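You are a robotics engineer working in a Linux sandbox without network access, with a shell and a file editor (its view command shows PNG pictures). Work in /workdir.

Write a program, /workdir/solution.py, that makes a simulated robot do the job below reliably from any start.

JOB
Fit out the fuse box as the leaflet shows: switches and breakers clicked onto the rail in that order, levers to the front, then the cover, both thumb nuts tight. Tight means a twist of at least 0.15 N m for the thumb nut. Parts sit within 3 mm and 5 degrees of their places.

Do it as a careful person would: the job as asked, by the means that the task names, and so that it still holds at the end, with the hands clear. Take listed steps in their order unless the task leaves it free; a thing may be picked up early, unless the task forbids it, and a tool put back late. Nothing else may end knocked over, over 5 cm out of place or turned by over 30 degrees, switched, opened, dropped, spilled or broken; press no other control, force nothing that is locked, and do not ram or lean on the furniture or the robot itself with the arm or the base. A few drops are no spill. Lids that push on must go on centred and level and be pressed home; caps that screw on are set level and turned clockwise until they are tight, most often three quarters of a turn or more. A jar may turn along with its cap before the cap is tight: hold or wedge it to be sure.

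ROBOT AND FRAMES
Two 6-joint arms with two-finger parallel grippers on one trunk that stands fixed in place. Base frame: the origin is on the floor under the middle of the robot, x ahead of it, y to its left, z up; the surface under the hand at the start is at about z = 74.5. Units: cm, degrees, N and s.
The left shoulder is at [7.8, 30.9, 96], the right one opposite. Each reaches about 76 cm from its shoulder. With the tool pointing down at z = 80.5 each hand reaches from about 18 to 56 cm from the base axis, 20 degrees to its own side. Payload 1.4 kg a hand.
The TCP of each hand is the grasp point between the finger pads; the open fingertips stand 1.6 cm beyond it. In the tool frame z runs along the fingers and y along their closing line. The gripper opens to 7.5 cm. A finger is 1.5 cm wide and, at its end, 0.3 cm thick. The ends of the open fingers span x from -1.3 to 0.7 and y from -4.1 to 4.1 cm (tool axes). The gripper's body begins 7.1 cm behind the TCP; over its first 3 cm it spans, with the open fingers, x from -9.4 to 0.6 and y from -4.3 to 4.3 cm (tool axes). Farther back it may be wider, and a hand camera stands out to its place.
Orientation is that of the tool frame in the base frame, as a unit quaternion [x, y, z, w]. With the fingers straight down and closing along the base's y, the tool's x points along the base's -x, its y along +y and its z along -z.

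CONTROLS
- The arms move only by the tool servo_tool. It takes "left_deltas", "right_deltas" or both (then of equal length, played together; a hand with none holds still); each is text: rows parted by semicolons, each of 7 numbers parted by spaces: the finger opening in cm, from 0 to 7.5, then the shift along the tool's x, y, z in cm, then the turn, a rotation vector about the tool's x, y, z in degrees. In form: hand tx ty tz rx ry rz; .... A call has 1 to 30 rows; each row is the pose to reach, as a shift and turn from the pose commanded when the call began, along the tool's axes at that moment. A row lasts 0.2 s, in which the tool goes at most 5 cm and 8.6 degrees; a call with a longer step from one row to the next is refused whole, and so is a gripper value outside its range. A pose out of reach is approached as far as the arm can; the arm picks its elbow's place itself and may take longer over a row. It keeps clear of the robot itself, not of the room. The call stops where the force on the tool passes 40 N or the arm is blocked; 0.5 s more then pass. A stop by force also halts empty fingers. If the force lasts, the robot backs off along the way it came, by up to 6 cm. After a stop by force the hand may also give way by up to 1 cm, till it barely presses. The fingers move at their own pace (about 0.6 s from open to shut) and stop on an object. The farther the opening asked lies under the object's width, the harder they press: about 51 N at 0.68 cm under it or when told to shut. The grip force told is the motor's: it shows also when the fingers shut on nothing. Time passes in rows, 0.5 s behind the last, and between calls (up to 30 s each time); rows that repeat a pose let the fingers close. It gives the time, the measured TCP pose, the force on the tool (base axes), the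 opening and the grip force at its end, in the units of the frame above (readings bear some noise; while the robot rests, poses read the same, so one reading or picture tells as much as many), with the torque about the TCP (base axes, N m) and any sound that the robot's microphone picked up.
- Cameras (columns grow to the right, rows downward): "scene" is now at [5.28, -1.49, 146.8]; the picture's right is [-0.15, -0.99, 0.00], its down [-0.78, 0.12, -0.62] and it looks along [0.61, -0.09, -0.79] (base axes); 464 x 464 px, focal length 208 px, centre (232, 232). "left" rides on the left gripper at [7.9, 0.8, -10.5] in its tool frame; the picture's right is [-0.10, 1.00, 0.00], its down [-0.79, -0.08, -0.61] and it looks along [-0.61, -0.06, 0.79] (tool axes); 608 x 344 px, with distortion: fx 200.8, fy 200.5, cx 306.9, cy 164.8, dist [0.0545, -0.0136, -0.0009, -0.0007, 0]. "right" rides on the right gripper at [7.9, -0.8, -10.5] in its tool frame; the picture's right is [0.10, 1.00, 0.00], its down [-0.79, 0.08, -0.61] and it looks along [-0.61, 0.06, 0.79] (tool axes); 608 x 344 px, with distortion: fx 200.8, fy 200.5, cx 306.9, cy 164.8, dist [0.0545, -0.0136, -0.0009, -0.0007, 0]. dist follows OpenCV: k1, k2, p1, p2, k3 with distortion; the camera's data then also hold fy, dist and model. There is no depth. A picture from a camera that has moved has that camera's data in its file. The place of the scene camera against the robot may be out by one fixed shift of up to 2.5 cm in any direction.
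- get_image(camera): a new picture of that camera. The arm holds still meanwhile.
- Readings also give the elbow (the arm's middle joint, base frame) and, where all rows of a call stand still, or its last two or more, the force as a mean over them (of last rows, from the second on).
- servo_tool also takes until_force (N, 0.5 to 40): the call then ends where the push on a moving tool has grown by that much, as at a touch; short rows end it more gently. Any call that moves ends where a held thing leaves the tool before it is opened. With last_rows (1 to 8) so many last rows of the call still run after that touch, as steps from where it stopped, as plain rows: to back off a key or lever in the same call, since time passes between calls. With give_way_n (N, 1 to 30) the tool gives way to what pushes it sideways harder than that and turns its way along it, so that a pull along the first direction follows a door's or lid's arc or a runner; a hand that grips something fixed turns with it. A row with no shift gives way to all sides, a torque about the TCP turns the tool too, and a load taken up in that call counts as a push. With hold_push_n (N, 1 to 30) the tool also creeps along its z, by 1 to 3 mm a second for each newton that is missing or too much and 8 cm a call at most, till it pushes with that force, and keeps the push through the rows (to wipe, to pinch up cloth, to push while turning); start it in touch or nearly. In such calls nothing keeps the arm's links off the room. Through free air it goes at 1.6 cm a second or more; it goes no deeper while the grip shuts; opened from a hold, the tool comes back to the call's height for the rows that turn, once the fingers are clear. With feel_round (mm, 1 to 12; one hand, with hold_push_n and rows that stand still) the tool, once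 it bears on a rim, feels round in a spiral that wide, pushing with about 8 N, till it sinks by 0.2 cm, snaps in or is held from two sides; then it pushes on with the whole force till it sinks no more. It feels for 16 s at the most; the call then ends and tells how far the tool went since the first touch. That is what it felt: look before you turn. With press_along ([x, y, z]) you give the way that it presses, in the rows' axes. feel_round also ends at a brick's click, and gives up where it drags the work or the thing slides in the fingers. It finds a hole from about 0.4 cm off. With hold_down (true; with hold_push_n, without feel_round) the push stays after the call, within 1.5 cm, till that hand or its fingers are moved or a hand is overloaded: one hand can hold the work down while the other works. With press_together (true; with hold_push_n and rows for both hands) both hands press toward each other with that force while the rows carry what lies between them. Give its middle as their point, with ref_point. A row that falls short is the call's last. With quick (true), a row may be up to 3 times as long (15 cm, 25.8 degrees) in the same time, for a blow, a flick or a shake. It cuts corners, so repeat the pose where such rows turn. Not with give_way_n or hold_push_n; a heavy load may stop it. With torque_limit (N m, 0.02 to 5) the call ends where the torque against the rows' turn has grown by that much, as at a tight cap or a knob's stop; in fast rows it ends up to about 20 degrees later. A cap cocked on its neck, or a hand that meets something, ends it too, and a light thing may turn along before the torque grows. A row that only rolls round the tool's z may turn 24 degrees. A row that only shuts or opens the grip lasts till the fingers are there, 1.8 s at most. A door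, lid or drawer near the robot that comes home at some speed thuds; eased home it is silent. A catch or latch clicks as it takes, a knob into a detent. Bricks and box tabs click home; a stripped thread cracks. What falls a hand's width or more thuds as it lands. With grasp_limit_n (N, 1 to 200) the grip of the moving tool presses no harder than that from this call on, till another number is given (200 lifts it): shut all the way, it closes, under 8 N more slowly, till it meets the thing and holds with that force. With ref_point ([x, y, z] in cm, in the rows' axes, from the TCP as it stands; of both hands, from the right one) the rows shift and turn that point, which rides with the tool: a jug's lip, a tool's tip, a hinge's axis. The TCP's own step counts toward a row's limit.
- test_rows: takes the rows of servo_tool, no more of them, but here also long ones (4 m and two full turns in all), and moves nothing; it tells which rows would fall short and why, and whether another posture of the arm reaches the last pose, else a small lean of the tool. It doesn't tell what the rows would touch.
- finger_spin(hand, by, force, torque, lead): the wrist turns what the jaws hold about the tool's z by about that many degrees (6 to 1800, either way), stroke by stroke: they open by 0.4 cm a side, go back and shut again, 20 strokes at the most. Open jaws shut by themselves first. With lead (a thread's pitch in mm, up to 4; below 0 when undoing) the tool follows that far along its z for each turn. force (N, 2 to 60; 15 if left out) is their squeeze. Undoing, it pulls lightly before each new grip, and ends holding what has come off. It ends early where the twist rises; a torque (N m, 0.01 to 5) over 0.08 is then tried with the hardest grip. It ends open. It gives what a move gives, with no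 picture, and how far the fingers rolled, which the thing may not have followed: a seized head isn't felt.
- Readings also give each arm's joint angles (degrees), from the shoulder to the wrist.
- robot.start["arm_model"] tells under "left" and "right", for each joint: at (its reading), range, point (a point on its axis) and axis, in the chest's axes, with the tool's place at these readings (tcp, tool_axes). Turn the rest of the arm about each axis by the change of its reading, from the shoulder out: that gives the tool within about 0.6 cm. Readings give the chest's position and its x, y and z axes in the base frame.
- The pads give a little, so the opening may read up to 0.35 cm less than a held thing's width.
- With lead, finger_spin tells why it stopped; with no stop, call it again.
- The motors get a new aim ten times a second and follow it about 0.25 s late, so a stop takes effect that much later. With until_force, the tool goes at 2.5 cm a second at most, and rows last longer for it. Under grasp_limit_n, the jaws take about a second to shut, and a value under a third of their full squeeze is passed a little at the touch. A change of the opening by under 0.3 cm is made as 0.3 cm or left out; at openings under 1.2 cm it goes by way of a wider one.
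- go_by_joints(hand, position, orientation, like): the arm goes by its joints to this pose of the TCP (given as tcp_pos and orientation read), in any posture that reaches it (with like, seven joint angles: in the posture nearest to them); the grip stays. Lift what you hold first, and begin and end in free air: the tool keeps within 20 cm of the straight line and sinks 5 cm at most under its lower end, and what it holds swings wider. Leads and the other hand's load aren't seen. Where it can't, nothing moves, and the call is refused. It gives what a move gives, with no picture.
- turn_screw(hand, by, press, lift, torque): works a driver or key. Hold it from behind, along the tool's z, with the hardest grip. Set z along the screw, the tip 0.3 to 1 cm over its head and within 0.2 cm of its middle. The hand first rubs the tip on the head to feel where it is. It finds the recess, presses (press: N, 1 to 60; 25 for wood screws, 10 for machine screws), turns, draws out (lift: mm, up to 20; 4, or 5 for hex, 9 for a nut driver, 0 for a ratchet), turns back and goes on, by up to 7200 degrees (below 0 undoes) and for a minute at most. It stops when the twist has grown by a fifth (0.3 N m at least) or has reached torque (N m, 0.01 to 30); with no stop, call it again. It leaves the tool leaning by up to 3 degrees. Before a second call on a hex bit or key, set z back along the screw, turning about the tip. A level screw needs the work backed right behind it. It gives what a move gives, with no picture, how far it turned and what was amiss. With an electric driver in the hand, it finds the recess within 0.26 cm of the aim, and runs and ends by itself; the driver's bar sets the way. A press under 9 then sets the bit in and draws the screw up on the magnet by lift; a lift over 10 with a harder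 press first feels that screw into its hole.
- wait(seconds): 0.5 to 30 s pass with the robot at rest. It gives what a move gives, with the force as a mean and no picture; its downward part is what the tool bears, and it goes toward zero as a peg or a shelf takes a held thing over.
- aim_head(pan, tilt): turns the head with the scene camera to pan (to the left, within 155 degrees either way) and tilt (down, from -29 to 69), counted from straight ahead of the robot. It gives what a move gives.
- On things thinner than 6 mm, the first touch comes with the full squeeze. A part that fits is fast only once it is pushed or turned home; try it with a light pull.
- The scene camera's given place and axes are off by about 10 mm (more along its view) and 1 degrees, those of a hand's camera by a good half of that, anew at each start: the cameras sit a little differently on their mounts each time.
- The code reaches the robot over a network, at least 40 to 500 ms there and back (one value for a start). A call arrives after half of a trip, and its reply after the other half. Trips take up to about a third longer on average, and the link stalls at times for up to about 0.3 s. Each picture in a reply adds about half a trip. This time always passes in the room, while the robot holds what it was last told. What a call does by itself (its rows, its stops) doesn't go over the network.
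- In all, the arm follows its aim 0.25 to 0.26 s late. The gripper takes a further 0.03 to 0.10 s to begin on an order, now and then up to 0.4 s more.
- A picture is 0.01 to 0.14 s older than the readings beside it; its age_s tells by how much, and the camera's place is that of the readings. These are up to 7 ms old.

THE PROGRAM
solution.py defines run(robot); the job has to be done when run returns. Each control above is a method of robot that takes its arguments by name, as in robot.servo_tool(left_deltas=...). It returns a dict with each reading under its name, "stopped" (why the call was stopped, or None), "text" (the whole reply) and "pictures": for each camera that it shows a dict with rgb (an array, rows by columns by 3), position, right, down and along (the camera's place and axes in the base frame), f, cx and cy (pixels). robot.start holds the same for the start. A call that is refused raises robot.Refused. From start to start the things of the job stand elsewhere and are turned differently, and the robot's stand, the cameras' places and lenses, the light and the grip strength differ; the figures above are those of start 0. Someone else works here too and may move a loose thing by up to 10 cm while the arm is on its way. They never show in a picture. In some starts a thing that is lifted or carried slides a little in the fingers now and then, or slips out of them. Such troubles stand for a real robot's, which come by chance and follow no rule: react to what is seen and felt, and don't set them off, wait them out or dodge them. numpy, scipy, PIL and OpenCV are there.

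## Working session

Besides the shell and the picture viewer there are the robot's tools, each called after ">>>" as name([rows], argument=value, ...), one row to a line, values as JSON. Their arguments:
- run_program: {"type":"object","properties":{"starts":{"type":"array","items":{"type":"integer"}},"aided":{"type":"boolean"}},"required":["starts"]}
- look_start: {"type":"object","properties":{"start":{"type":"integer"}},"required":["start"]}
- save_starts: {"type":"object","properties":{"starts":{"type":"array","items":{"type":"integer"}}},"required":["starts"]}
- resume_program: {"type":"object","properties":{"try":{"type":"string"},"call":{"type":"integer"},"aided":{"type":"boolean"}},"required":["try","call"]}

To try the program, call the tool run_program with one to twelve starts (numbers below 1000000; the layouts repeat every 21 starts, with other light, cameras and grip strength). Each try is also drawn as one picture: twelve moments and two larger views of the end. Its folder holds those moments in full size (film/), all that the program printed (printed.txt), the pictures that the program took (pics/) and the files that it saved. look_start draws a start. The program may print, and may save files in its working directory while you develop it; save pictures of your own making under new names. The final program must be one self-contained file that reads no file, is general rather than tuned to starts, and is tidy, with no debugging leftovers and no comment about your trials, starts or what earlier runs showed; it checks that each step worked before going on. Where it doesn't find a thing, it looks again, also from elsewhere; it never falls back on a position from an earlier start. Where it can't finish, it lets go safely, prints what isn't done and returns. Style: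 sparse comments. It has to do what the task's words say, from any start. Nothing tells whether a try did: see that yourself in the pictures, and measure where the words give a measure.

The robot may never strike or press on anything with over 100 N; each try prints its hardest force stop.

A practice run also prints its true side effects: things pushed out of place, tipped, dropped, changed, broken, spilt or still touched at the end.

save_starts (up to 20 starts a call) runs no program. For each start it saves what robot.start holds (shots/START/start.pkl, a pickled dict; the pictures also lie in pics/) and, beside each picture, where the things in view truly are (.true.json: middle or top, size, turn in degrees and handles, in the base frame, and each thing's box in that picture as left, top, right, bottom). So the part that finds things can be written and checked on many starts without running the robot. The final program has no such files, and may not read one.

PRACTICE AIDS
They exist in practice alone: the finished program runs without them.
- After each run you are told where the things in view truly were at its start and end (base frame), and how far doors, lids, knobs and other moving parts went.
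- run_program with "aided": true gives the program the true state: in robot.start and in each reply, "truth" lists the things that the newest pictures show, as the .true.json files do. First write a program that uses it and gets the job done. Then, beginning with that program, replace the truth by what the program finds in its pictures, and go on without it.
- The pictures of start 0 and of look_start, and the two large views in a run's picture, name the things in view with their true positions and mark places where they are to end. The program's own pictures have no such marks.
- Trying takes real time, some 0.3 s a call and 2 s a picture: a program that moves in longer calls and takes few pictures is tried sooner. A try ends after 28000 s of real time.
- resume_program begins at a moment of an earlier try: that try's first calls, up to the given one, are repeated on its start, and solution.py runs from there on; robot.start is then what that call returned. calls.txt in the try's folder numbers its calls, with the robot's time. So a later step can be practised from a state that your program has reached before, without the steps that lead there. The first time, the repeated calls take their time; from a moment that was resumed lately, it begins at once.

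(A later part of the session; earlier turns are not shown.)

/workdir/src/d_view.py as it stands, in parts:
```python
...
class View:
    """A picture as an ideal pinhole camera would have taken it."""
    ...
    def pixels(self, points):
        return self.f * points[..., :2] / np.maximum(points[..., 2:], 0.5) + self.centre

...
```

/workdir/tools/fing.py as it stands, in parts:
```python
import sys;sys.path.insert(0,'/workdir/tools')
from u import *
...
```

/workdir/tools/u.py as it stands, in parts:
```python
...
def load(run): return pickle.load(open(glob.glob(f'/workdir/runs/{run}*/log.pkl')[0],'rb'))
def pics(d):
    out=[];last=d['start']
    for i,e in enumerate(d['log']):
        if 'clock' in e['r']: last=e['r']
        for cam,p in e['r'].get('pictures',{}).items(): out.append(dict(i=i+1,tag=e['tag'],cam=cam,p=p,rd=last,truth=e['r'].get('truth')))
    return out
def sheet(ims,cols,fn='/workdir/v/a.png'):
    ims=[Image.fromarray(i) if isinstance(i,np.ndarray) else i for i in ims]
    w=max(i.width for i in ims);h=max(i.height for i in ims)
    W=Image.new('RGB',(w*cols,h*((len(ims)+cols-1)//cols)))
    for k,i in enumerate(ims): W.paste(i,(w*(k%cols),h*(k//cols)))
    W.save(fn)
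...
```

```bash
cd /workdir; cut -c1-230 runs/007_start15/notes.txt | head -150
```

```text
[1] servo l t=1.7 [26.07, 38.11, 91.93] F [2.3, 0.6, 0.5] g 7.49 0.3    lag[-0.07 -0.11  0.07 -0.23  0.   -0.23]
[2] pic left
[2]    fit breaker board q 0.97 29 at [48.52 38.52 74.5   0.   -0.   -0.38] chg [-0.52 -0.37 -0.53 -1.41 -1.7   3.22] 0.1s
[2]    fit red q 0.31 16 at [54.3 31.  75.6  0.   0.   0. ] chg [0. 0. 0. 0. 0. 0.] 0.1s
[2]    fit orange q 0.89 19 at [54.3  46.07 75.6  -0.   -0.   -0.11] chg [-0.01  0.13 -0.    0.02 -0.01  0.09] 0.1s
[2]    fit purple q 0.88 78 at [42.7  35.61 75.6   0.01 -0.01 -0.33] chg [ 0.06  0.18 -0.   -0.39 -0.09  0.52] 0.1s
[2]    fit yellow q 0.9 20 at [42.73 47.07 75.6   0.   -0.    0.04] chg [-0.02  0.1  -0.03 -0.09  0.01 -0.05] 0.1s
[2]    fit blue q 0.63 19 at [54.39 38.53 75.6   0.    0.   -0.02] chg [-0.12  0.03 -0.01  0.01 -0.04 -0.01] 0.0s
[2]    fit black q 0.84 70 at [42.68 30.05 75.6  -0.   -0.   -0.25] chg [ 0.01  0.07  0.01  0.12 -0.04  0.42] 0.1s
[2]    fit green q 0.8 76 at [42.69 41.32 75.6  -0.   -0.   -0.15] chg [-0.    0.03  0.01  0.05 -0.04  0.21] 0.1s
[3] servo l t=5.4 [35.87, 7.72, 92.07] F [-1.2, 2.0, 0.3] g 7.49 0.0    lag[ 0.18 -0.13 -0.06 -0.03  0.28  0.09]
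[4] pic left
[4]    fit fuse box q 0.91 283 at [49.04 -7.6  74.5  -0.01  0.   -0.26] chg [-0.21 -0.68  0.14  0.58 -0.35  0.29] 0.3s
[5] servo l t=8.6 [29.83, 36.33, 92.69] F [-0.9, 0.5, -0.7] g 7.49 0.0    lag[ 0.15  0.08 -0.04  0.02 -0.23 -0.  ]
[6] pic left
[6]    fit breaker board q 0.98 56 at [48.51 38.43 74.49 -0.01  0.03 -0.18] chg [-0.05 -0.04  0.12  0.06  0.29  0.35] 0.1s
[6]    fit red q 0.74 39 at [54.29 30.93 75.6   0.   -0.    0.03] chg [ 0.01 -0.09 -0.   -0.   -0.01 -0.02] 0.1s
[6]    fit orange q 0.91 22 at [54.23 46.04 75.6  -0.   -0.    0.03] chg [-0.02 -0.02  0.    0.   -0.   -0.13] 0.1s
[6]    fit purple q 0.94 96 at [42.69 35.49 75.61  0.01 -0.01 -0.32] chg [ 0.   -0.04 -0.03  0.    0.02 -0.  ] 0.1s
[6]    fit yellow q 0.87 23 at [42.74 47.09 75.6   0.    0.    0.27] chg [ 0.   -0.03  0.   -0.01 -0.   -0.24] 0.0s
[6]    fit blue q 0.71 45 at [54.32 38.47 75.6   0.   -0.    0.01] chg [ 0.06 -0.09  0.    0.   -0.01  0.  ] 0.1s
[6]    fit black q 0.87 93 at [42.68 30.   75.6  -0.    0.   -0.24] chg [-0.01 -0.02  0.    0.07 -0.01  0.18] 0.1s
[6]    fit green q 0.81 85 at [42.73 41.32 75.6   0.   -0.   -0.32] chg [-0.01  0.   -0.   -0.02 -0.01  0.08] 0.1s
[7] servo r t=12.3 [25.99, -9.95, 92.11] F [-1.2, -2.0, -0.5] g 7.49 0.1    lag[ 0.01 -0.05 -0.11 -0.23 -0.23  0.23]
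[8] pic right
[8]    fit fuse box q 0.92 155 at [49.04 -7.56 74.5  -0.01 -0.   -0.16] chg [-0.28  2.1  -0.92 -2.79 -2.2  -0.47] 0.3s
[9] servo r t=14.4 [36.86, -6.58, 88.63] F [-1.1, -0.4, -0.8] g 7.49 0.1    lag[-0.04 -0.01 -0.14 -0.23  0.33  0.13]
[10] pic right
[10]    fit fuse box q 0.93 262 at [49.05 -7.57 74.5  -0.01 -0.   -0.16] chg [-0.09 -0.02  0.08 -0.21 -0.02  0.15] 0.3s
[11] servo r t=16.8 [43.31, -6.63, 85.45] F [-2.7, -0.7, -0.1] g 7.49 0.1    lag[ 0.06 -0.12 -0.02 -0.11  0.44  0.1 ]
[12] servo r t=18.5 [43.6, -6.64, 81.47] F [-0.6, 0.3, 1.1] g 7.49 0.0    lag[-0.2  -0.09 -0.25 -0.15  0.56  0.14]
[13] pic right
[13]    fit fuse box q 0.92 215 at [49.07 -7.57 74.5  -0.   -0.   -0.09] chg [-0.04  0.07  0.05 -0.07 -0.22  0.06] 0.3s
[14] servo r t=22.0 [42.14, -6.84, 81.17] F [3.6, -1.9, 0.5] g 7.49 0.0    lag[-1.74  0.11  0.05 -0.73  3.43 -0.15]
[15] servo r t=24.5 [41.47, -6.39, 81.55] F [6.5, -1.2, -0.2] g 7.49 0.2    lag[-4.07 -0.34 -0.33 -1.45  8.58  0.74]
[16] servo r t=27.0 [39.43, -5.89, 82.14] F [7.2, 0.0, 1.5] g 7.49 0.1    lag[-5.03 -0.84 -0.92 -2.52 10.64  1.57]
[17] servo r t=28.1 [39.49, -6.01, 82.04] F [2.7, -1.1, 2.0] g 7.49 0.2    lag[-3.59 -0.72 -0.82 -1.93  8.21  1.64]
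[18] servo r t=30.2 [35.94, -6.98, 86.86] F [-0.2, -0.6, -0.3] g 7.49 0.0    lag[-0.04  0.25  0.36  0.53 -0.02  0.38]
[19] servo r t=31.7 [23.93, -10.98, 92.63] F [1.5, 1.7, 0.4] g 7.49 0.0    lag[-0.28  0.09  0.25  0.34 -0.    0.33]
[20] pic right
[20]    fit fuse box q 0.82 252 at [45.85 -7.24 74.5  -0.01 -0.   -1.89] chg [-5.11  0.37 -0.09 -0.03 -0.14  1.76] 0.3s
[20] {'name': 'fuse box', 'centre': [46.1, -7.3, 78.8], 'size': [30.0, 18.0, 8.5], 'yaw': -92.0, 'tilt': 0, 'foot_top_z': [74.5, 83.0]}
[21] servo r t=34.6 [22.17, -40.68, 94.81] F [-0.4, 1.2, -0.8] g 7.49 0.1    lag[ 0.14  0.08  0.01  0.06  0.04 -0.05]
[22] servo l t=37.8 [43.0, 35.57, 91.19] F [-1.1, -1.2, -0.4] g 7.49 0.1    lag[ 0.05 -0.14  0.02 -0.25 -0.01 -0.15]
[23] servo l t=39.1 [43.23, 35.65, 85.97] F [0.1, 0.2, 0.0] g 7.49 0.1    lag[-0.17 -0.18 -0.27 -0.2   0.04 -0.25]
[24] pic left
[24]    fit breaker board q 0.87 15 at [48.49 38.47 74.5  -0.01  0.03 -0.31] chg [-0.26 -0.13 -0.01 -0.01 -0.3  -0.08] 0.1s
[24]    fit purple q 0.61 77 at [42.68 35.53 75.6   0.02 -0.   -0.22] chg [-0.04  0.03 -0.01  0.23  0.16 -0.29] 0.1s
[25] servo l t=40.7 [42.96, 35.19, 84.29] F [0.0, 0.5, 0.5] g 7.49 0.0    lag[-0.12 -0.14 -0.26 -0.33  0.15 -0.1 ]
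[26] servo l t=41.6 [42.94, 35.22, 84.23] F [-1.0, 0.0, -0.1] g 7.49 0.1    lag[-0.04 -0.12 -0.19 -0.45  0.09  0.07]
[27] servo l t=42.5 [42.95, 35.18, 84.21] F [-0.2, -0.4, -0.4] g 7.49 0.1    lag[ 0.02 -0.06 -0.1  -0.24  0.    0.16]
[28] servo l t=43.4 [43.06, 35.12, 84.35] F [2.0, 0.6, -0.1] g 7.49 0.1    lag[-0.02  0.06 -0.16 -0.03  0.08  0.3 ]
[29] servo l t=44.4 [43.04, 35.3, 84.27] F [0.6, 0.7, 0.2] g 7.49 0.1    lag[-0.04  0.   -0.14  0.18  0.14  0.28]
[30] pic left
[30]    fit breaker board q 0.83 10 at [48.48 38.47 74.5  -0.01  0.03 -0.35] chg [-0.01 -0.02 -0.01  0.    0.01  0.  ] 0.0s
[30]    fit purple q 0.65 68 at [42.68 35.54 75.6   0.02  0.   -0.16] chg [ 0.01  0.01 -0.01  0.03 -0.02 -0.09] 0.1s
[31] servo l t=46.0 [43.12, 35.23, 82.42] F [-0.9, 0.3, 0.2] g 7.49 0.2    lag[-0.15  0.04 -0.25 -0.1   0.39  0.06]
[32] servo l t=46.9 [43.08, 35.28, 82.43] F [-0.2, -0.5, -0.9] g 7.49 0.1    lag[-0.21  0.02 -0.38 -0.11  0.68 -0.26]
[33] servo l t=47.8 [43.1, 35.26, 82.39] F [0.3, 0.3, 1.1] g 7.49 0.1    lag[-0.29  0.02 -0.47 -0.06  0.6  -0.36]
[34] servo l t=48.7 [43.09, 35.29, 82.37] F [1.2, -0.7, 3.2] g 7.49 0.0    lag[-0.36 -0.   -0.54 -0.01  0.88 -0.19]
[35] servo l t=49.7 [43.1, 35.23, 82.35] F [1.2, 0.7, 1.8] g 7.49 0.1    lag[-0.44  0.03 -0.6   0.04  0.99 -0.  ]
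[36] pic left
[36]    fit breaker board q 0.67 8 at [48.48 38.47 74.5  -0.02  0.03 -0.37] chg [-0.02 -0.01  0.02  0.01 -0.06  0.02] 0.0s
[36]    fit purple q 0.67 54 at [42.68 35.54 75.6   0.02 -0.   -0.18] chg [-0.03  0.01  0.01  0.02  0.06  0.02] 0.1s
[37] servo l t=52.1 [43.08, 35.2, 82.36] F [-0.4, 0.0, 3.0] g 4.44 54.3    lag[-0.42  0.06 -0.61 -0.04  0.94  0.17]
[38] pic left
[38]    fit purple q 0.69 51 at [42.74 35.55 75.6   0.6  -0.18 -0.11] chg [ 0.01  0.06  0.   -0.19  0.57 -0.01] 0.1s
[38]    fit breaker board q 0.83 10 at [48.48 38.47 74.5  -0.02  0.03 -0.39] chg [-0.01  0.    0.   -0.   -0.05  0.06] 0.1s
[39] servo l t=54.3 [42.52, 35.18, 83.25] F [1.2, 0.9, -1.6] g 4.44 54.6    lag[ 0.14  0.08  0.5   0.25 -0.55  0.15]
[40] pic left
[40]    fit purple q 0.67 63 at [42.01 35.44 76.53 -0.05  1.24 -0.02] chg [-0.04  0.01  0.01 -0.09 -0.38 -0.02] 0.1s
[40]    fit breaker board q 0.33 7 at [48.48 38.47 74.5  -0.02  0.03 -0.39] chg [0. 0. 0. 0. 0. 0.] 0.0s
[41] servo l t=56.5 [42.39, 35.11, 91.75] F [-0.2, -0.4, -1.8] g 4.44 55.0    lag[ 0.13  0.07  0.49  0.15 -0.34 -0.11]
[42] servo l t=59.7 [45.55, -8.74, 92.64] F [1.8, -1.6, -0.5] g 4.39 52.4    lag[ 0.25  0.16  0.61 -0.79 -0.71  0.16]
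[42] margin -16.07
[43] servo l t=60.8 [45.61, -8.53, 91.11] F [-2.5, 2.1, -1.8] g 4.39 53.0    lag[ 0.2  -0.05  0.59 -0.48 -0.57 -0.13]
[44] pic left
[44]    fit purple q 0.24 38 at [46.23 -7.73 83.98 -4.14 -4.7  -1.89] chg [0. 0. 0. 0. 0. 0.] 0.1s
[44]    fit fuse box q 0.67 89 at [45.9  -7.4  74.5  -0.01  0.   -1.96] chg [-0.35  0.35 -0.01 -0.27 -0.37  0.  ] 0.1s
[44] rel [ 0.08 -0.18  9.31 -3.68 -4.52  0.05] {'name': 'purple breaker', 'centre': [45.9, -7.4, 86.8], 'size': [1.8, 8.2, 7.3], 'yaw': -93.0, 'tilt': 7, 'foot_top_z': [82.7, 90.8]}
[44] margin -9.56
[45] servo l t=62.9 [45.45, -8.33, 87.53] F [-1.0, 0.6, -2.6] g 4.39 52.5    lag[0. 0. 0. 0. 0. 0.]
[46] servo l t=63.9 [45.86, -8.74, 88.69] F [-2.2, 0.7, -1.0] g 4.39 52.3    lag[0. 0. 0. 0. 0. 0.]
[47] servo l t=64.8 [45.88, -8.59, 88.26] F [0.2, -0.2, -1.0] g 4.39 52.5    lag[0. 0. 0. 0. 0. 0.]
[48] servo l t=65.7 [45.8, -8.54, 88.04] F [0.1, -0.8, -1.2] g 4.39 52.4    lag[0. 0. 0. 0. 0. 0.]
[49] servo l t=66.6 [45.68, -8.45, 87.13] F [0.9, -1.0, -0.9] g 4.39 53.1    lag[0. 0. 0. 0. 0. 0.]
[50] pic left
[50]    fit purple q 0.26 39 at [45.63 -7.14 79.93 -0.69 -0.86 -1.91] chg [0. 0. 0. 0. 0. 0.] 0.1s
[50]    fit fuse box q 0.54 98 at [45.9  -7.4  74.5  -0.01  0.   -1.96] chg [0. 0. 0. 0. 0. 0.] 0.2s
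[50] rel [-0.28  0.25  5.42 -0.66 -0.87  0.04] {'name': 'purple breaker', 'centre': [45.4, -6.8, 82.7], 'size': [1.8, 8.2, 7.3], 'yaw': -92.0, 'tilt': 3, 'foot_top_z': [78.9, 86.4]}
[50] margin -7.03
[51] servo l t=68.5 [46.04, -8.66, 85.42] F [-0.1, -0.3, -0.9] g 4.39 52.2    lag[ 0.03 -0.15 -0.69  0.47  0.56 -0.15]
[52] servo l t=69.5 [46.02, -8.68, 85.41] F [0.1, -0.1, -1.1] g 4.39 52.8    lag[0. 0. 0. 0. 0. 0.]
[53] servo l t=70.7 [45.97, -8.64, 85.1] F [1.1, -0.8, 0.6] g 4.39 52.6    lag[ 0.09 -0.17 -0.37  0.05  0.35 -0.04]
[54] servo l t=71.6 [45.88, -8.67, 85.04] F [0.1, -0.1, 1.8] g 4.39 52.4    lag[0. 0. 0. 0. 0. 0.]
[55] servo l t=72.7 [45.97, -8.61, 84.97] F [-1.5, 0.7, -0.2] g 4.39 52.9    lag[ 0.09 -0.2  -0.24  0.13  0.26 -0.03]
[56] pic left
[56]    fit purple q 0.33 42 at [45.85 -7.23 77.78 -0.12 -0.3  -1.92] chg [0. 0. 0. 0. 0. 0.] 0.1s
[56]    fit fuse box q 0.57 120 at [45.97 -7.69 74.5  -0.02 -0.   -2.01] chg [-0.4   0.38  0.06  0.15 -0.31 -0.  ] 0.1s
[56] rel [-0.44  0.56  3.21  0.21 -0.45  0.09] {'name': 'purple breaker', 'centre': [45.6, -6.8, 80.7], 'size': [1.8, 8.2, 7.3], 'yaw': -92.0, 'tilt': 2, 'foot_top_z': [77.0, 84.4]}
[56] margin -9.49
[57] servo l t=74.3 [45.92, -8.68, 85.04] F [-0.1, 0.0, 1.7] g 4.39 52.5    lag[0. 0. 0. 0. 0. 0.]
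[58] servo l t=75.2 [45.92, -8.71, 85.04] F [-0.6, 0.7, 0.8] g 4.39 53.3    lag[0. 0. 0. 0. 0. 0.]
[59] servo l t=76.2 [45.93, -8.71, 85.04] F [0.0, 0.3, 0.5] g 4.39 52.6    lag[0. 0. 0. 0. 0. 0.]
[60] servo l t=77.3 [45.86, -8.76, 84.99] F [-1.3, 1.3, 1.5] g 4.39 52.8    lag[0. 0. 0. 0. 0. 0.]
[61] servo l t=78.2 [45.94, -8.7, 85.04] F [-0.4, 0.3, 1.1] g 4.39 52.9    lag[0. 0. 0. 0. 0. 0.]
[62] pic left
[62]    fit purple q 0.39 41 at [45.58 -7.26 77.77  0.15 -0.56 -1.91] chg [0. 0. 0. 0. 0. 0.] 0.1s
[62]    fit fuse box q 0.55 123 at [45.98 -7.75 74.5  -0.02 -0.   -2.01] chg [-0.16  0.04 -0.    0.05 -0.11 -0.01] 0.2s
[62] rel [-0.45  0.56  3.22  0.29 -0.61  0.1 ] {'name': 'purple breaker', 'centre': [45.6, -6.8, 80.7], 'size': [1.8, 8.2, 7.3], 'yaw': -92.0, 'tilt': 2, 'foot_top_z': [77.0, 84.4]}
[63] servo l t=79.7 [45.99, -8.65, 85.04] F [-1.6, 0.3, 1.5] g 4.39 52.6    lag[0. 0. 0. 0. 0. 0.]
[64] servo l t=80.7 [45.99, -8.65, 85.04] F [0.3, 0.6, 1.0] g 4.39 52.8    lag[0. 0. 0. 0. 0. 0.]
[65] servo l t=81.6 [46.04, -8.64, 85.04] F [-0.8, 0.5, 2.7] g 4.39 52.6    lag[0. 0. 0. 0. 0. 0.]
[66] servo l t=82.6 [46.04, -8.69, 85.03] F [-0.9, 0.2, 2.6] g 4.39 52.3    lag[0. 0. 0. 0. 0. 0.]
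[67] servo l t=83.5 [46.04, -8.69, 85.06] F [-0.4, 0.3, 1.6] g 4.39 53.1    lag[0. 0. 0. 0. 0. 0.]
[68] servo l t=84.8 [45.92, -8.63, 85.02] F [0.2, -0.1, 4.9] g 4.39 53.0    lag[ 0.12 -0.06 -0.26 -0.07 -0.06  0.1 ]
[68] rel [-0.45  0.5   3.23 -0.09 -0.36  0.15]
[69] servo l t=86.2 [45.77, -8.52, 84.93] F [0.2, -0.2, 6.3] g 4.39 52.5    lag[ 0.27 -0.17 -0.47 -0.17 -0.15  0.02]
[69] rel [-0.58  0.58  3.16 -0.01 -0.28  0.22]
[70] servo l t=87.5 [45.73, -8.54, 84.9] F [-1.6, -0.3, 5.6] g 4.39 53.4    lag[ 0.31 -0.15 -0.74 -0.16 -0.18 -0.14]
[70] rel [-0.62  0.55  3.13 -0.02 -0.26  0.37]
[71] pic left
[71]    fit purple q 0.74 38 at [45.38 -7.29 77.14 -2.68 -0.14 -1.64] chg [ 0.04  0.    0.5   0.06 -2.64 -0.01] 0.1s
[71]    fit fuse box q 0.56 131 at [45.95 -7.72 74.5  -0.02  0.   -2.02] chg [-0.01 -0.17  0.09  0.15 -0.15  0.03] 0.2s
[71] rel [-0.46  0.46  2.73 -2.5  -0.33  0.44] {'name': 'purple breaker', 'centre': [45.6, -6.8, 80.7], 'size': [1.8, 8.2, 7.3], 'yaw': -92.0, 'tilt': 2, 'foot_top_z': [77.0, 84.4]}
[72] servo l t=89.4 [45.74, -8.55, 84.86] F [-1.7, 1.9, 4.1] g 4.39 52.2    lag[ 0.3  -0.14 -1.   -0.16 -0.21 -0.29]
[72] rel [-0.46  0.44  2.69 -2.52 -0.3   0.6 ]
[73] servo l t=90.7 [45.71, -8.53, 84.84] F [-2.0, 1.9, 5.3] g 4.39 53.1    lag[ 0.33 -0.16 -1.28 -0.08 -0.13 -0.31]
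[73] rel [-0.47  0.43  2.67 -2.62 -0.37  0.6 ]
[74] servo l t=92.0 [45.68, -8.49, 84.8] F [-1.7, 1.5, 6.5] g 4.39 52.6    lag[ 0.36 -0.2  -1.54 -0.08 -0.13 -0.31]
[74] rel [-0.5   0.45  2.63 -2.64 -0.36  0.6 ]
[75] pic left
[75]    fit purple q 0.85 39 at [45.47 -7.32 77.02 -2.77 -0.34 -1.41] chg [-0.03  0.    0.12 -0.03 -0.09 -0.  ] 0.1s
[75]    fit fuse box q 0.56 133 at [45.94 -7.7  74.5  -0.02  0.   -2.02] chg [ 0.03 -0.07  0.08  0.06 -0.09  0.01] 0.2s
[75] rel [-0.44  0.38  2.61 -2.65 -0.45  0.63] {'name': 'purple breaker', 'centre': [45.6, -6.8, 80.7], 'size': [1.8, 8.2, 7.3], 'yaw': -92.0, 'tilt': 2, 'foot_top_z': [77.0, 84.4]}
[76] servo l t=94.1 [45.65, -8.52, 84.79] F [-0.9, 1.1, 8.6] g 4.39 53.1    lag[ 0.39 -0.17 -1.83 -0.07 -0.16 -0.47]
[76] rel [-0.48  0.34  2.59 -2.67 -0.42  0.79]
[77] servo l t=95.3 [45.59, -8.51, 84.76] F [-1.5, 1.4, 8.4] g 4.39 53.0    lag[ 0.45 -0.18 -2.1   0.01 -0.06 -0.32]
[77] rel [-0.52  0.32  2.56 -2.77 -0.51  0.63]
[78] servo l t=96.7 [45.6, -8.52, 84.73] F [-2.6, 2.4, 9.0] g 4.39 53.0    lag[ 0.44 -0.17 -2.37  0.01 -0.08 -0.48]
[78] rel [-0.52  0.3   2.52 -2.78 -0.48  0.79]
[79] pic left
[79]    fit purple q 0.85 39 at [45.43 -7.4  77.   -2.9  -0.43 -1.26] chg [-0.02  0.    0.02 -0.   -0.08  0.03] 0.1s
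[79]    fit fuse box q 0.55 130 at [45.93 -7.69 74.5  -0.03  0.   -2.03] chg [-0.   -0.1   0.09  0.11 -0.08  0.02] 0.2s
[79] rel [-0.43  0.31  2.59 -2.78 -0.58  0.81] {'name': 'purple breaker', 'centre': [45.7, -6.9, 80.7], 'size': [1.8, 8.2, 7.3], 'yaw': -91.0, 'tilt': 2, 'foot_top_z': [77.0, 84.4]}
[80] servo l t=98.2 [45.49, -8.56, 84.93] F [2.2, -1.7, 3.4] g 4.39 53.1    lag[ 0.11  0.04 -0.2   0.    0.19  0.13]
[81] servo l t=99.6 [45.69, -8.75, 84.45] F [1.1, -0.1, 1.2] g 6.0 0.0    lag[-0.09  0.23  0.28  0.26  0.27  0.21]
[82] servo l t=101.2 [45.72, -8.88, 87.55] F [-1.2, 2.2, -1.3] g 6.0 0.1    lag[-0.02  0.12  0.95 -0.3  -0.43  0.  ]
[83] pic left
[83]    fit fuse box q 0.6 131 at [45.94 -7.7  74.5  -0.03  0.   -2.07] chg [-0.04 -0.18 -0.08  0.2   0.01  0.02] 0.2s
```

```bash
cd /workdir; grep -v "servo" runs/007_start15/notes.txt | sed -n '/^\[83\]/,$p' | grep -E "rel|yellow q" | sed "s/'size.*'yaw'//; s/'foot_top_z//; s/{'name': //" | cut -c1-170; python3 - <<'E'
import pickle
d=pickle.load(open('/workdir/runs/007_start15/log.pkl','rb'))['log']
print(d[45]['r']['text'][:500]);print(d[45]['r'].keys())
print({e['r'].get('sound') for e in d})
E
cat > tools/o.py <<'E'
# overlay: o.py run scale cols n...
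import sys;sys.path.insert(0,'/workdir/tools')
from u import *
exec(''.join(open(f).read() for f in sorted(glob.glob('/workdir/src/[a-e]_*.py'))))
d=load(sys.argv[1])['log'];sc=float(sys.argv[2]);ims=[]
for n in sys.argv[4:]:
    crop=(60,0,560,260);raw=n.endswith('r');n=n.rstrip('r')
    if ':' in n: n,c=n.split(':');crop=tuple(map(int,c.split(',')))
    e=d[int(n)-1];cam,p=next(iter(e['r']['pictures'].items()));v=View(p)
    if cam=='scene' and crop==(60,0,560,260): crop=(0,100,464,360)
    im=cv2.resize((255*np.clip(v.image/255,0,1)**.8).astype(np.uint8),None,fx=sc,fy=sc,interpolation=cv2.INTER_CUBIC)
    for name,T,pts,hits,sure in ([] if raw else e.get('fits',[])):
        for (x,y),h,s in zip((v.pixels(pts)+.5)*sc-.5,hits,sure):
            if abs(x)<1e4 and abs(y)<1e4: cv2.circle(im,(int(x*16),int(y*16)),12,((0,255,0) if s else (0,200,255)) if h else ((255,0,0) if s else (255,0,255)),-1,cv2.LINE_AA,4)
    im=np.ascontiguousarray(im[int(crop[1]*sc):int(crop[3]*sc),int(crop[0]*sc):int(crop[2]*sc)][::(1 if cam=='scene' else -1),::(1 if cam=='scene' else -1)])
    cv2.putText(im,n,(3,12),0,.45,(255,255,0));ims.append(im)
sheet(ims,int(sys.argv[3]))
E
python3 tools/o.py 007 1.6 2 24 40 44 50 79 83
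```

```text
[83] rel [-0.49  0.24  2.3  -1.69 -5.15 -1.37] 'purple breaker', 'centre': [45.4, -6.9, 80.4], : -92.0, 'tilt': 0, ': [74.5, 83.0]}
[87]    fit yellow q 0.79 80 at [42.68 47.07 75.62  0.01  0.    0.26] chg [-0.1  -0.09 -0.05 -0.04  0.06 -0.12] 0.1s
[93]    fit yellow q 0.81 79 at [42.7  47.05 75.63  0.    0.    0.35] chg [-0.03  0.02  0.    0.03 -0.01 -0.08] 0.1s
[99]    fit yellow q 0.81 75 at [42.7  47.04 75.63 -0.01  0.    0.4 ] chg [-0.01 -0.    0.   -0.03 -0.03 -0.05] 0.1s
[101]    fit yellow q 0.84 70 at [42.69 47.   75.64 -0.47  0.3   0.77] chg [-0.04 -0.01 -0.    0.18 -0.46 -0.43] 0.1s
[103]    fit yellow q 0.85 67 at [42.4  46.9  76.82 -0.6   1.    0.8 ] chg [ 0.01 -0.01  0.    0.13  0.09 -0.03] 0.1s
[107]    fit yellow q 0.06 48 at [ 46.96 -10.73  84.63  -8.44  -8.79  -1.86] chg [0. 0. 0. 0. 0. 0.] 0.1s
[107] rel [ 1.07 -2.9  10.08 -8.28 -9.05 -0.07] 'yellow breaker', 'centre': [40.8, 46.2, 79.5], : -87.0, 'tilt': 7, ': [75.4, 83.7]}
[113]    fit yellow q 0.05 38 at [ 46.46 -10.04  82.59  -5.54  -6.08  -1.85] chg [0. 0. 0. 0. 0. 0.] 0.1s
[113] rel [ 0.33 -2.05  7.99 -5.23 -6.05 -0.03] 'yellow breaker', 'centre': [40.8, 46.2, 79.5], : -87.0, 'tilt': 7, ': [75.4, 83.7]}
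[119]    fit yellow q 0.15 39 at [45.87 -9.48 81.1  -4.   -4.42 -1.53] chg [0. 0. 0. 0. 0. 0.] 0.1s
[119] rel [-0.22 -1.57  6.54 -3.79 -4.44  0.19] 'yellow breaker', 'centre': [40.8, 46.2, 79.5], : -87.0, 'tilt': 7, ': [75.4, 83.7]}
[125]    fit yellow q 0.08 38 at [45.41 -9.08 79.83 -2.69 -3.19 -1.54] chg [0. 0. 0. 0. 0. 0.] 0.1s
[125] rel [-0.6  -1.21  5.33 -2.58 -3.28  0.18] 'yellow breaker', 'centre': [40.8, 46.2, 79.5], : -87.0, 'tilt': 7, ': [75.4, 83.7]}
[131] rel [-0.64 -1.21  4.49 -2.39 -2.9   0.22]
[132] rel [-0.66 -1.19  3.97 -2.23 -2.73  0.28]
[133] rel [-0.56 -1.31  3.88 -2.49 -2.99  0.23]
[134]    fit yellow q 0.0 39 at [45.44 -9.14 78.38 -2.57 -2.94 -1.49] chg [0. 0. 0. 0. 0. 0.] 0.1s
[134] rel [-0.47 -1.33  3.86 -2.42 -3.05  0.21] 'yellow breaker', 'centre': [40.8, 46.2, 79.5], : -87.0, 'tilt': 7, ': [75.4, 83.7]}
[135] rel [-0.56 -1.22  3.47 -2.18 -2.79  0.26]
[136] rel [-0.45 -1.33  3.34 -2.44 -3.04  0.22]
[137] rel [-0.51 -1.22  2.91 -2.2  -2.78  0.27]
[138]    fit yellow q 0.0 33 at [45.49 -9.05 77.41 -2.28 -2.73 -1.45] chg [0. 0. 0. 0. 0. 0.] 0.1s
[138] rel [-0.48 -1.3   2.89 -2.19 -2.78  0.23] 'yellow breaker', 'centre': [40.8, 46.2, 79.5], : -87.0, 'tilt': 7, ': [75.4, 83.7]}
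[139] rel [-0.42 -1.35  2.78 -2.27 -3.01  0.27]
[140] rel [-0.39 -1.34  2.47 -2.44 -3.01  0.28]
[141] rel [-0.38 -1.33  2.33 -2.37 -3.09  0.29]
[142]    fit yellow q 0.07 28 at [45.61 -9.15 76.83 -2.45 -3.03 -1.42] chg [0. 0. 0. 0. 0. 0.] 0.1s
[142] rel [-0.35 -1.38  2.34 -2.39 -3.1   0.25] 'yellow breaker', 'centre': [40.8, 46.2, 79.5], : -87.0, 'tilt': 7, ': [75.4, 83.7]}
[146]    fit yellow q 0.11 38 at [45.91 -9.04 77.07 -2.16 -3.47 -1.05] chg [0. 0. 0. 0. 0. 0.] 0.1s
[146] rel [-0.09 -1.21  2.57 -2.06 -3.52  0.68] 'yellow breaker', 'centre': [40.8, 46.2, 79.5], : -92.0, 'tilt': 0, ': [74.5, 83.0]}
clock: 63.9
left_tcp_pos: [45.86, -8.74, 88.69]
left_orientation: [0.731, 0.656, -0.103, 0.16]
left_force: [-2.2, 0.7, -1.0]
left_wrist_torque: [-0.02, -0.08, 0.03]
left_grip_width: 4.39
left_grasp_force: 52.3
left_joint angles: [43.7, 69.2, 0.0, 17.6, 75.5, 77.0, -50.4]
left_elbow: [25.31, 11.59, 105.39]
left hand out of reach, approached as far as the arm can: row 1 (row 1: the arm can't take that pose from this posture; short by 0.4 cm and 0.0 degrees)
right_tcp_pos: [22.15, -40.73, 94.86]
ri
dict_keys(['stopped', 'text', 'clock', 'left_tcp_pos', 'left_orientation', 'left_force', 'left_wrist_torque', 'left_grip_width', 'left_grasp_force', 'left_joint angles', 'left_elbow', 'left hand out of reach, approached as far as the arm can', 'right_tcp_pos', 'right_orientation', 'right_force', 'right_wrist_torque', 'right_grip_width', 'right_grasp_force', 'right_joint angles', 'right_elbow', "left joints allow a turn about the tool's z of", 'chest position', 'chest axes', 'head pan, tilt', 'truth', 'pictures'])
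{None}
```

View /workdir/v/a.png

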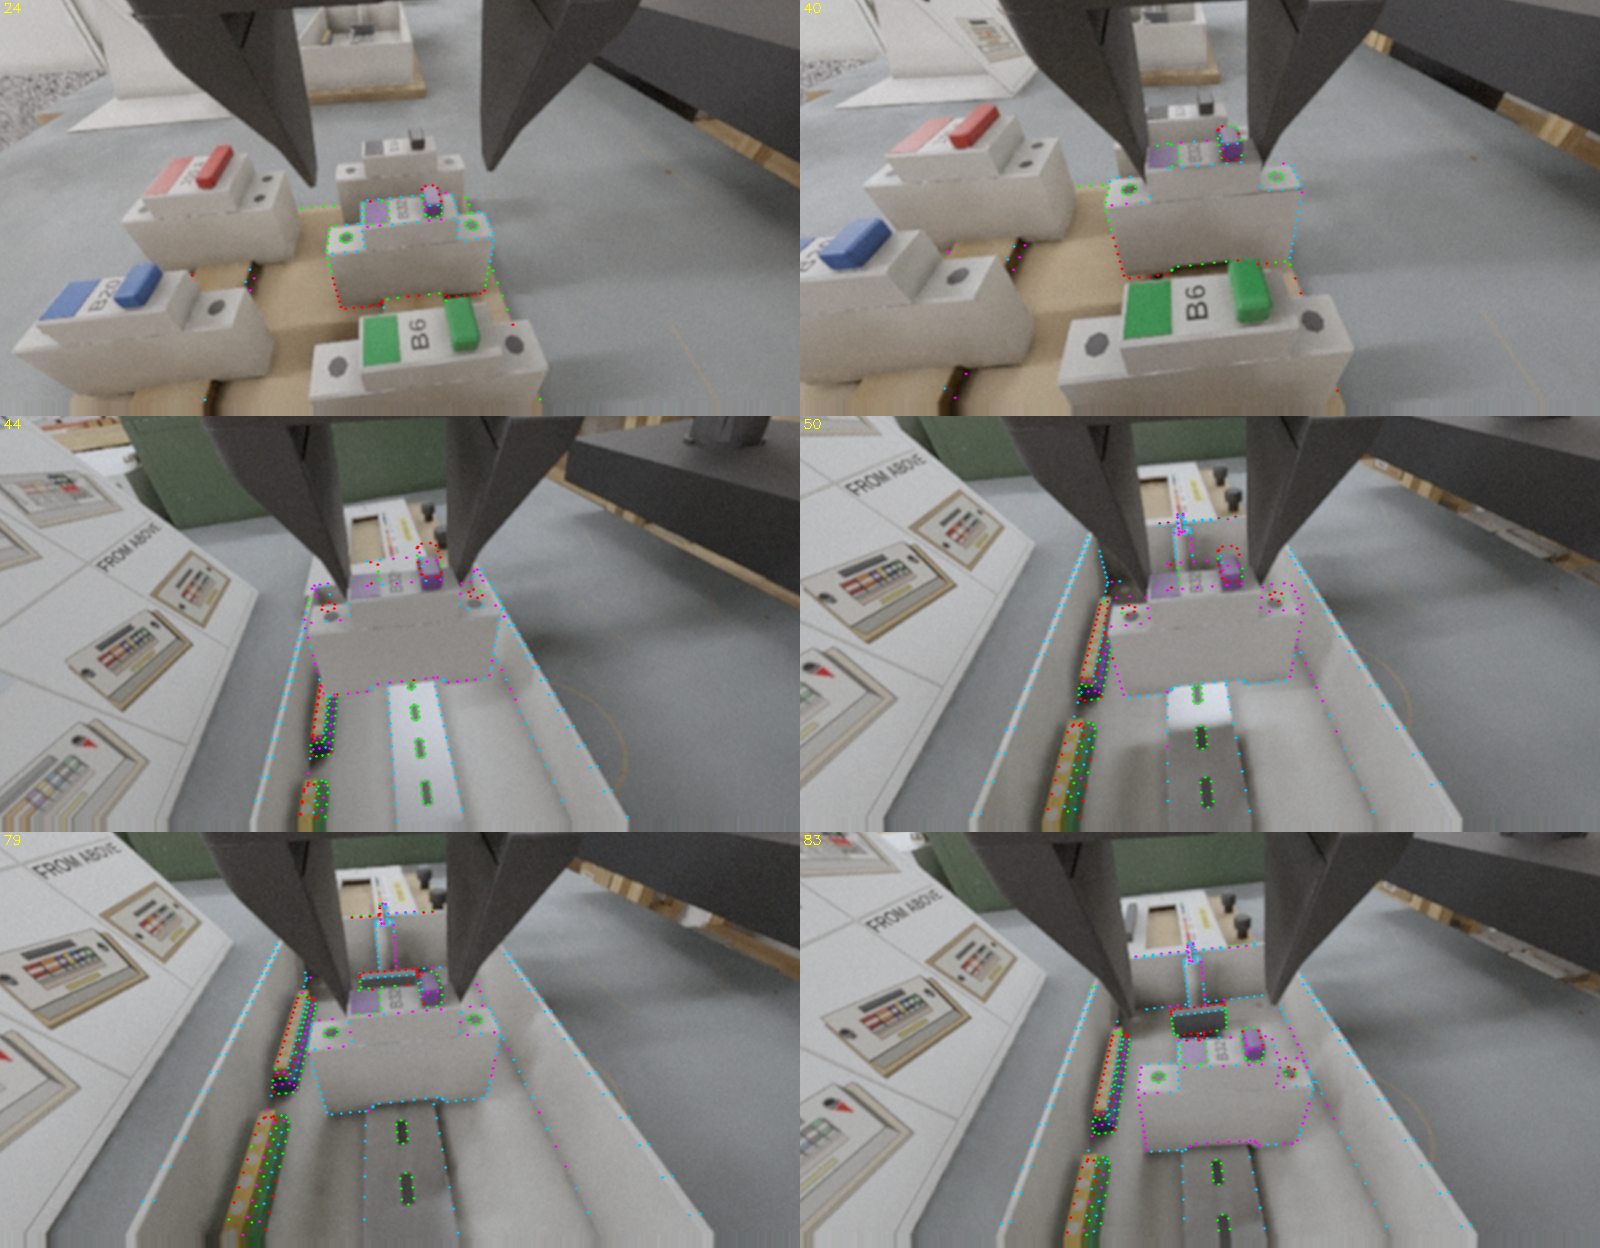

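```bash
cd /workdir; sed -n '/^\[99\]/,/^\[108\]/p' runs/007_start15/notes.txt | cut -c1-260; python3 - <<'E'
import pickle
d=pickle.load(open('/workdir/runs/007_start15/log.pkl','rb'))['log']
ks={}
for i,e in enumerate(d):
    for k,v in e['r'].items():
        if k not in ks and i: print(i+1,k,str(v)[:200])
        ks[k]=1
for i in list(range(36,45))+list(range(99,107)):
    print(i+1,[(t['name'][:4],t['centre'],t['tilt']) for t in d[i]['r']['truth'] if t['name'][:4] in('purp','yell')],d[i]['r'].get('left_tcp_pos'))
E
python3 tools/o.py 007 2.5 2 99:150,30,460,220r 101:150,30,460,220r 103:150,30,460,220r 38:150,30,460,220r
```

```text
[99] pic left
[99]    fit breaker board q 0.96 50 at [48.5  38.53 74.49 -0.    0.04 -0.06] chg [ 0.07 -0.05  0.01  0.03  0.12 -0.05] 0.1s
[99]    fit yellow q 0.81 75 at [42.7  47.04 75.63 -0.01  0.    0.4 ] chg [-0.01 -0.    0.   -0.03 -0.03 -0.05] 0.1s
[100] servo l t=122.1 [42.94, 46.55, 82.63] F [-0.2, -0.1, -0.2] g 4.42 55.2    lag[ 0.25  0.07  0.16  0.48 -0.68 -0.14]
[101] pic left
[101]    fit yellow q 0.84 70 at [42.69 47.   75.64 -0.47  0.3   0.77] chg [-0.04 -0.01 -0.    0.18 -0.46 -0.43] 0.1s
[101]    fit breaker board q 0.9 41 at [48.5  38.53 74.49  0.    0.04 -0.04] chg [ 0.03 -0.02 -0.01  0.01  0.01 -0.07] 0.1s
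[102] servo l t=124.3 [42.73, 46.49, 83.79] F [1.0, 0.5, -1.7] g 4.42 55.1    lag[ 0.46  0.13  1.    0.72 -1.27 -0.22]
[103] pic left
[103]    fit yellow q 0.85 67 at [42.4  46.9  76.82 -0.6   1.    0.8 ] chg [ 0.01 -0.01  0.    0.13  0.09 -0.03] 0.1s
[103]    fit breaker board q 0.92 39 at [48.5  38.54 74.49  0.01  0.04 -0.03] chg [-0.03 -0.04 -0.01  0.   -0.02  0.01] 0.1s
[104] servo l t=126.2 [42.67, 46.48, 91.84] F [-0.8, -0.6, -1.0] g 0.0 42.1  stopped in row 4 (left hand): the held thing left the tool; the commanded pose is now the measured one  lag[0. 0. 0. 0. 0. 0.]
[105] servo l t=130.0 [45.84, -11.42, 93.55] F [-2.4, 2.0, -0.6] g 0.0 42.4    lag[ 0.14  0.01  0.14 -0.08 -0.08  0.35]
[105] margin -27.41
[106] servo l t=130.9 [45.92, -11.42, 92.2] F [0.3, -0.2, 1.2] g 0.0 42.1    lag[ 0.11 -0.02 -0.04  0.1   0.12  0.09]
[107] pic left
[107]    fit yellow q 0.06 48 at [ 46.96 -10.73  84.63  -8.44  -8.79  -1.86] chg [0. 0. 0. 0. 0. 0.] 0.1s
[107]    fit fuse box q 0.64 78 at [46.05 -7.84 74.5  -0.04  0.01 -1.8 ] chg [ 0.01 -0.09 -0.08  0.13  0.02 -0.02] 0.1s
[107] rel [ 1.07 -2.9  10.08 -8.28 -9.05 -0.07] {'name': 'yellow breaker', 'centre': [40.8, 46.2, 79.5], 'size': [1.8, 8.2, 7.3], 'yaw': -87.0, 'tilt': 7, 'foot_top_z': [75.4, 83.7]}
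[107] margin -19.55
[108] servo l t=132.7 [45.9, -11.31, 90.52] F [-0.2, 0.9, -0.5] g 0.0 41.7    lag[0. 0. 0. 0. 0. 0.]
2 taken 
7 right joints allow a turn about the tool's z of [80.0, -170.0]
14 left_mean force [0.17, -0.28, -0.35]
14 right_mean force [4.46, -0.22, 0.01]
45 left hand out of reach, approached as far as the arm can row 4 (row 4: the arm can't take that pose from this posture; short by 0.9 cm and 1.0 degrees)
104 stopped in row 4 (left hand) the held thing left the tool; the commanded pose is now the measured one
37 [('purp', [42.7, 35.5, 79.3], 0), ('yell', [42.7, 47.0, 79.3], 0)] [43.08, 35.2, 82.36]
38 [('purp', [42.7, 35.5, 79.3], 0), ('yell', [42.7, 47.0, 79.3], 0)] None
39 [('purp', [42.2, 35.4, 80.1], 1), ('yell', [42.7, 47.0, 79.3], 0)] [42.52, 35.18, 83.25]
40 [('purp', [42.2, 35.4, 80.1], 1), ('yell', [42.7, 47.0, 79.3], 0)] None
41 [('purp', [42.0, 35.4, 88.6], 2), ('yell', [42.7, 47.0, 79.3], 0)] [42.39, 35.11, 91.75]
42 [('purp', [46.0, -7.6, 88.2], 9), ('yell', [42.7, 47.0, 79.3], 0)] [45.55, -8.74, 92.64]
43 [('purp', [45.9, -7.4, 86.8], 7), ('yell', [42.7, 47.0, 79.3], 0)] [45.61, -8.53, 91.11]
44 [('purp', [45.9, -7.4, 86.8], 7), ('yell', [42.7, 47.0, 79.3], 0)] None
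45 [('purp', [45.3, -6.8, 83.1], 3), ('yell', [42.7, 47.0, 79.3], 0)] [45.45, -8.33, 87.53]
100 [('purp', [45.4, -6.9, 80.4], 7), ('yell', [42.8, 47.0, 79.3], 1)] [42.94, 46.55, 82.63]
101 [('purp', [45.4, -6.9, 80.4], 7), ('yell', [42.8, 47.0, 79.3], 1)] None
102 [('purp', [45.4, -6.9, 80.4], 7), ('yell', [42.5, 46.9, 80.4], 1)] [42.73, 46.49, 83.79]
103 [('purp', [45.4, -6.9, 80.4], 7), ('yell', [42.5, 46.9, 80.4], 1)] None
104 [('purp', [45.4, -6.9, 80.4], 7), ('yell', [40.7, 46.2, 79.5], 8)] [42.67, 46.48, 91.84]
105 [('purp', [45.4, -6.9, 80.4], 7), ('yell', [40.8, 46.2, 79.5], 7)] [45.84, -11.42, 93.55]
106 [('purp', [45.4, -6.9, 80.4], 7), ('yell', [40.8, 46.2, 79.5], 7)] [45.92, -11.42, 92.2]
107 [('purp', [45.4, -6.9, 80.4], 7), ('yell', [40.8, 46.2, 79.5], 7)] None
```

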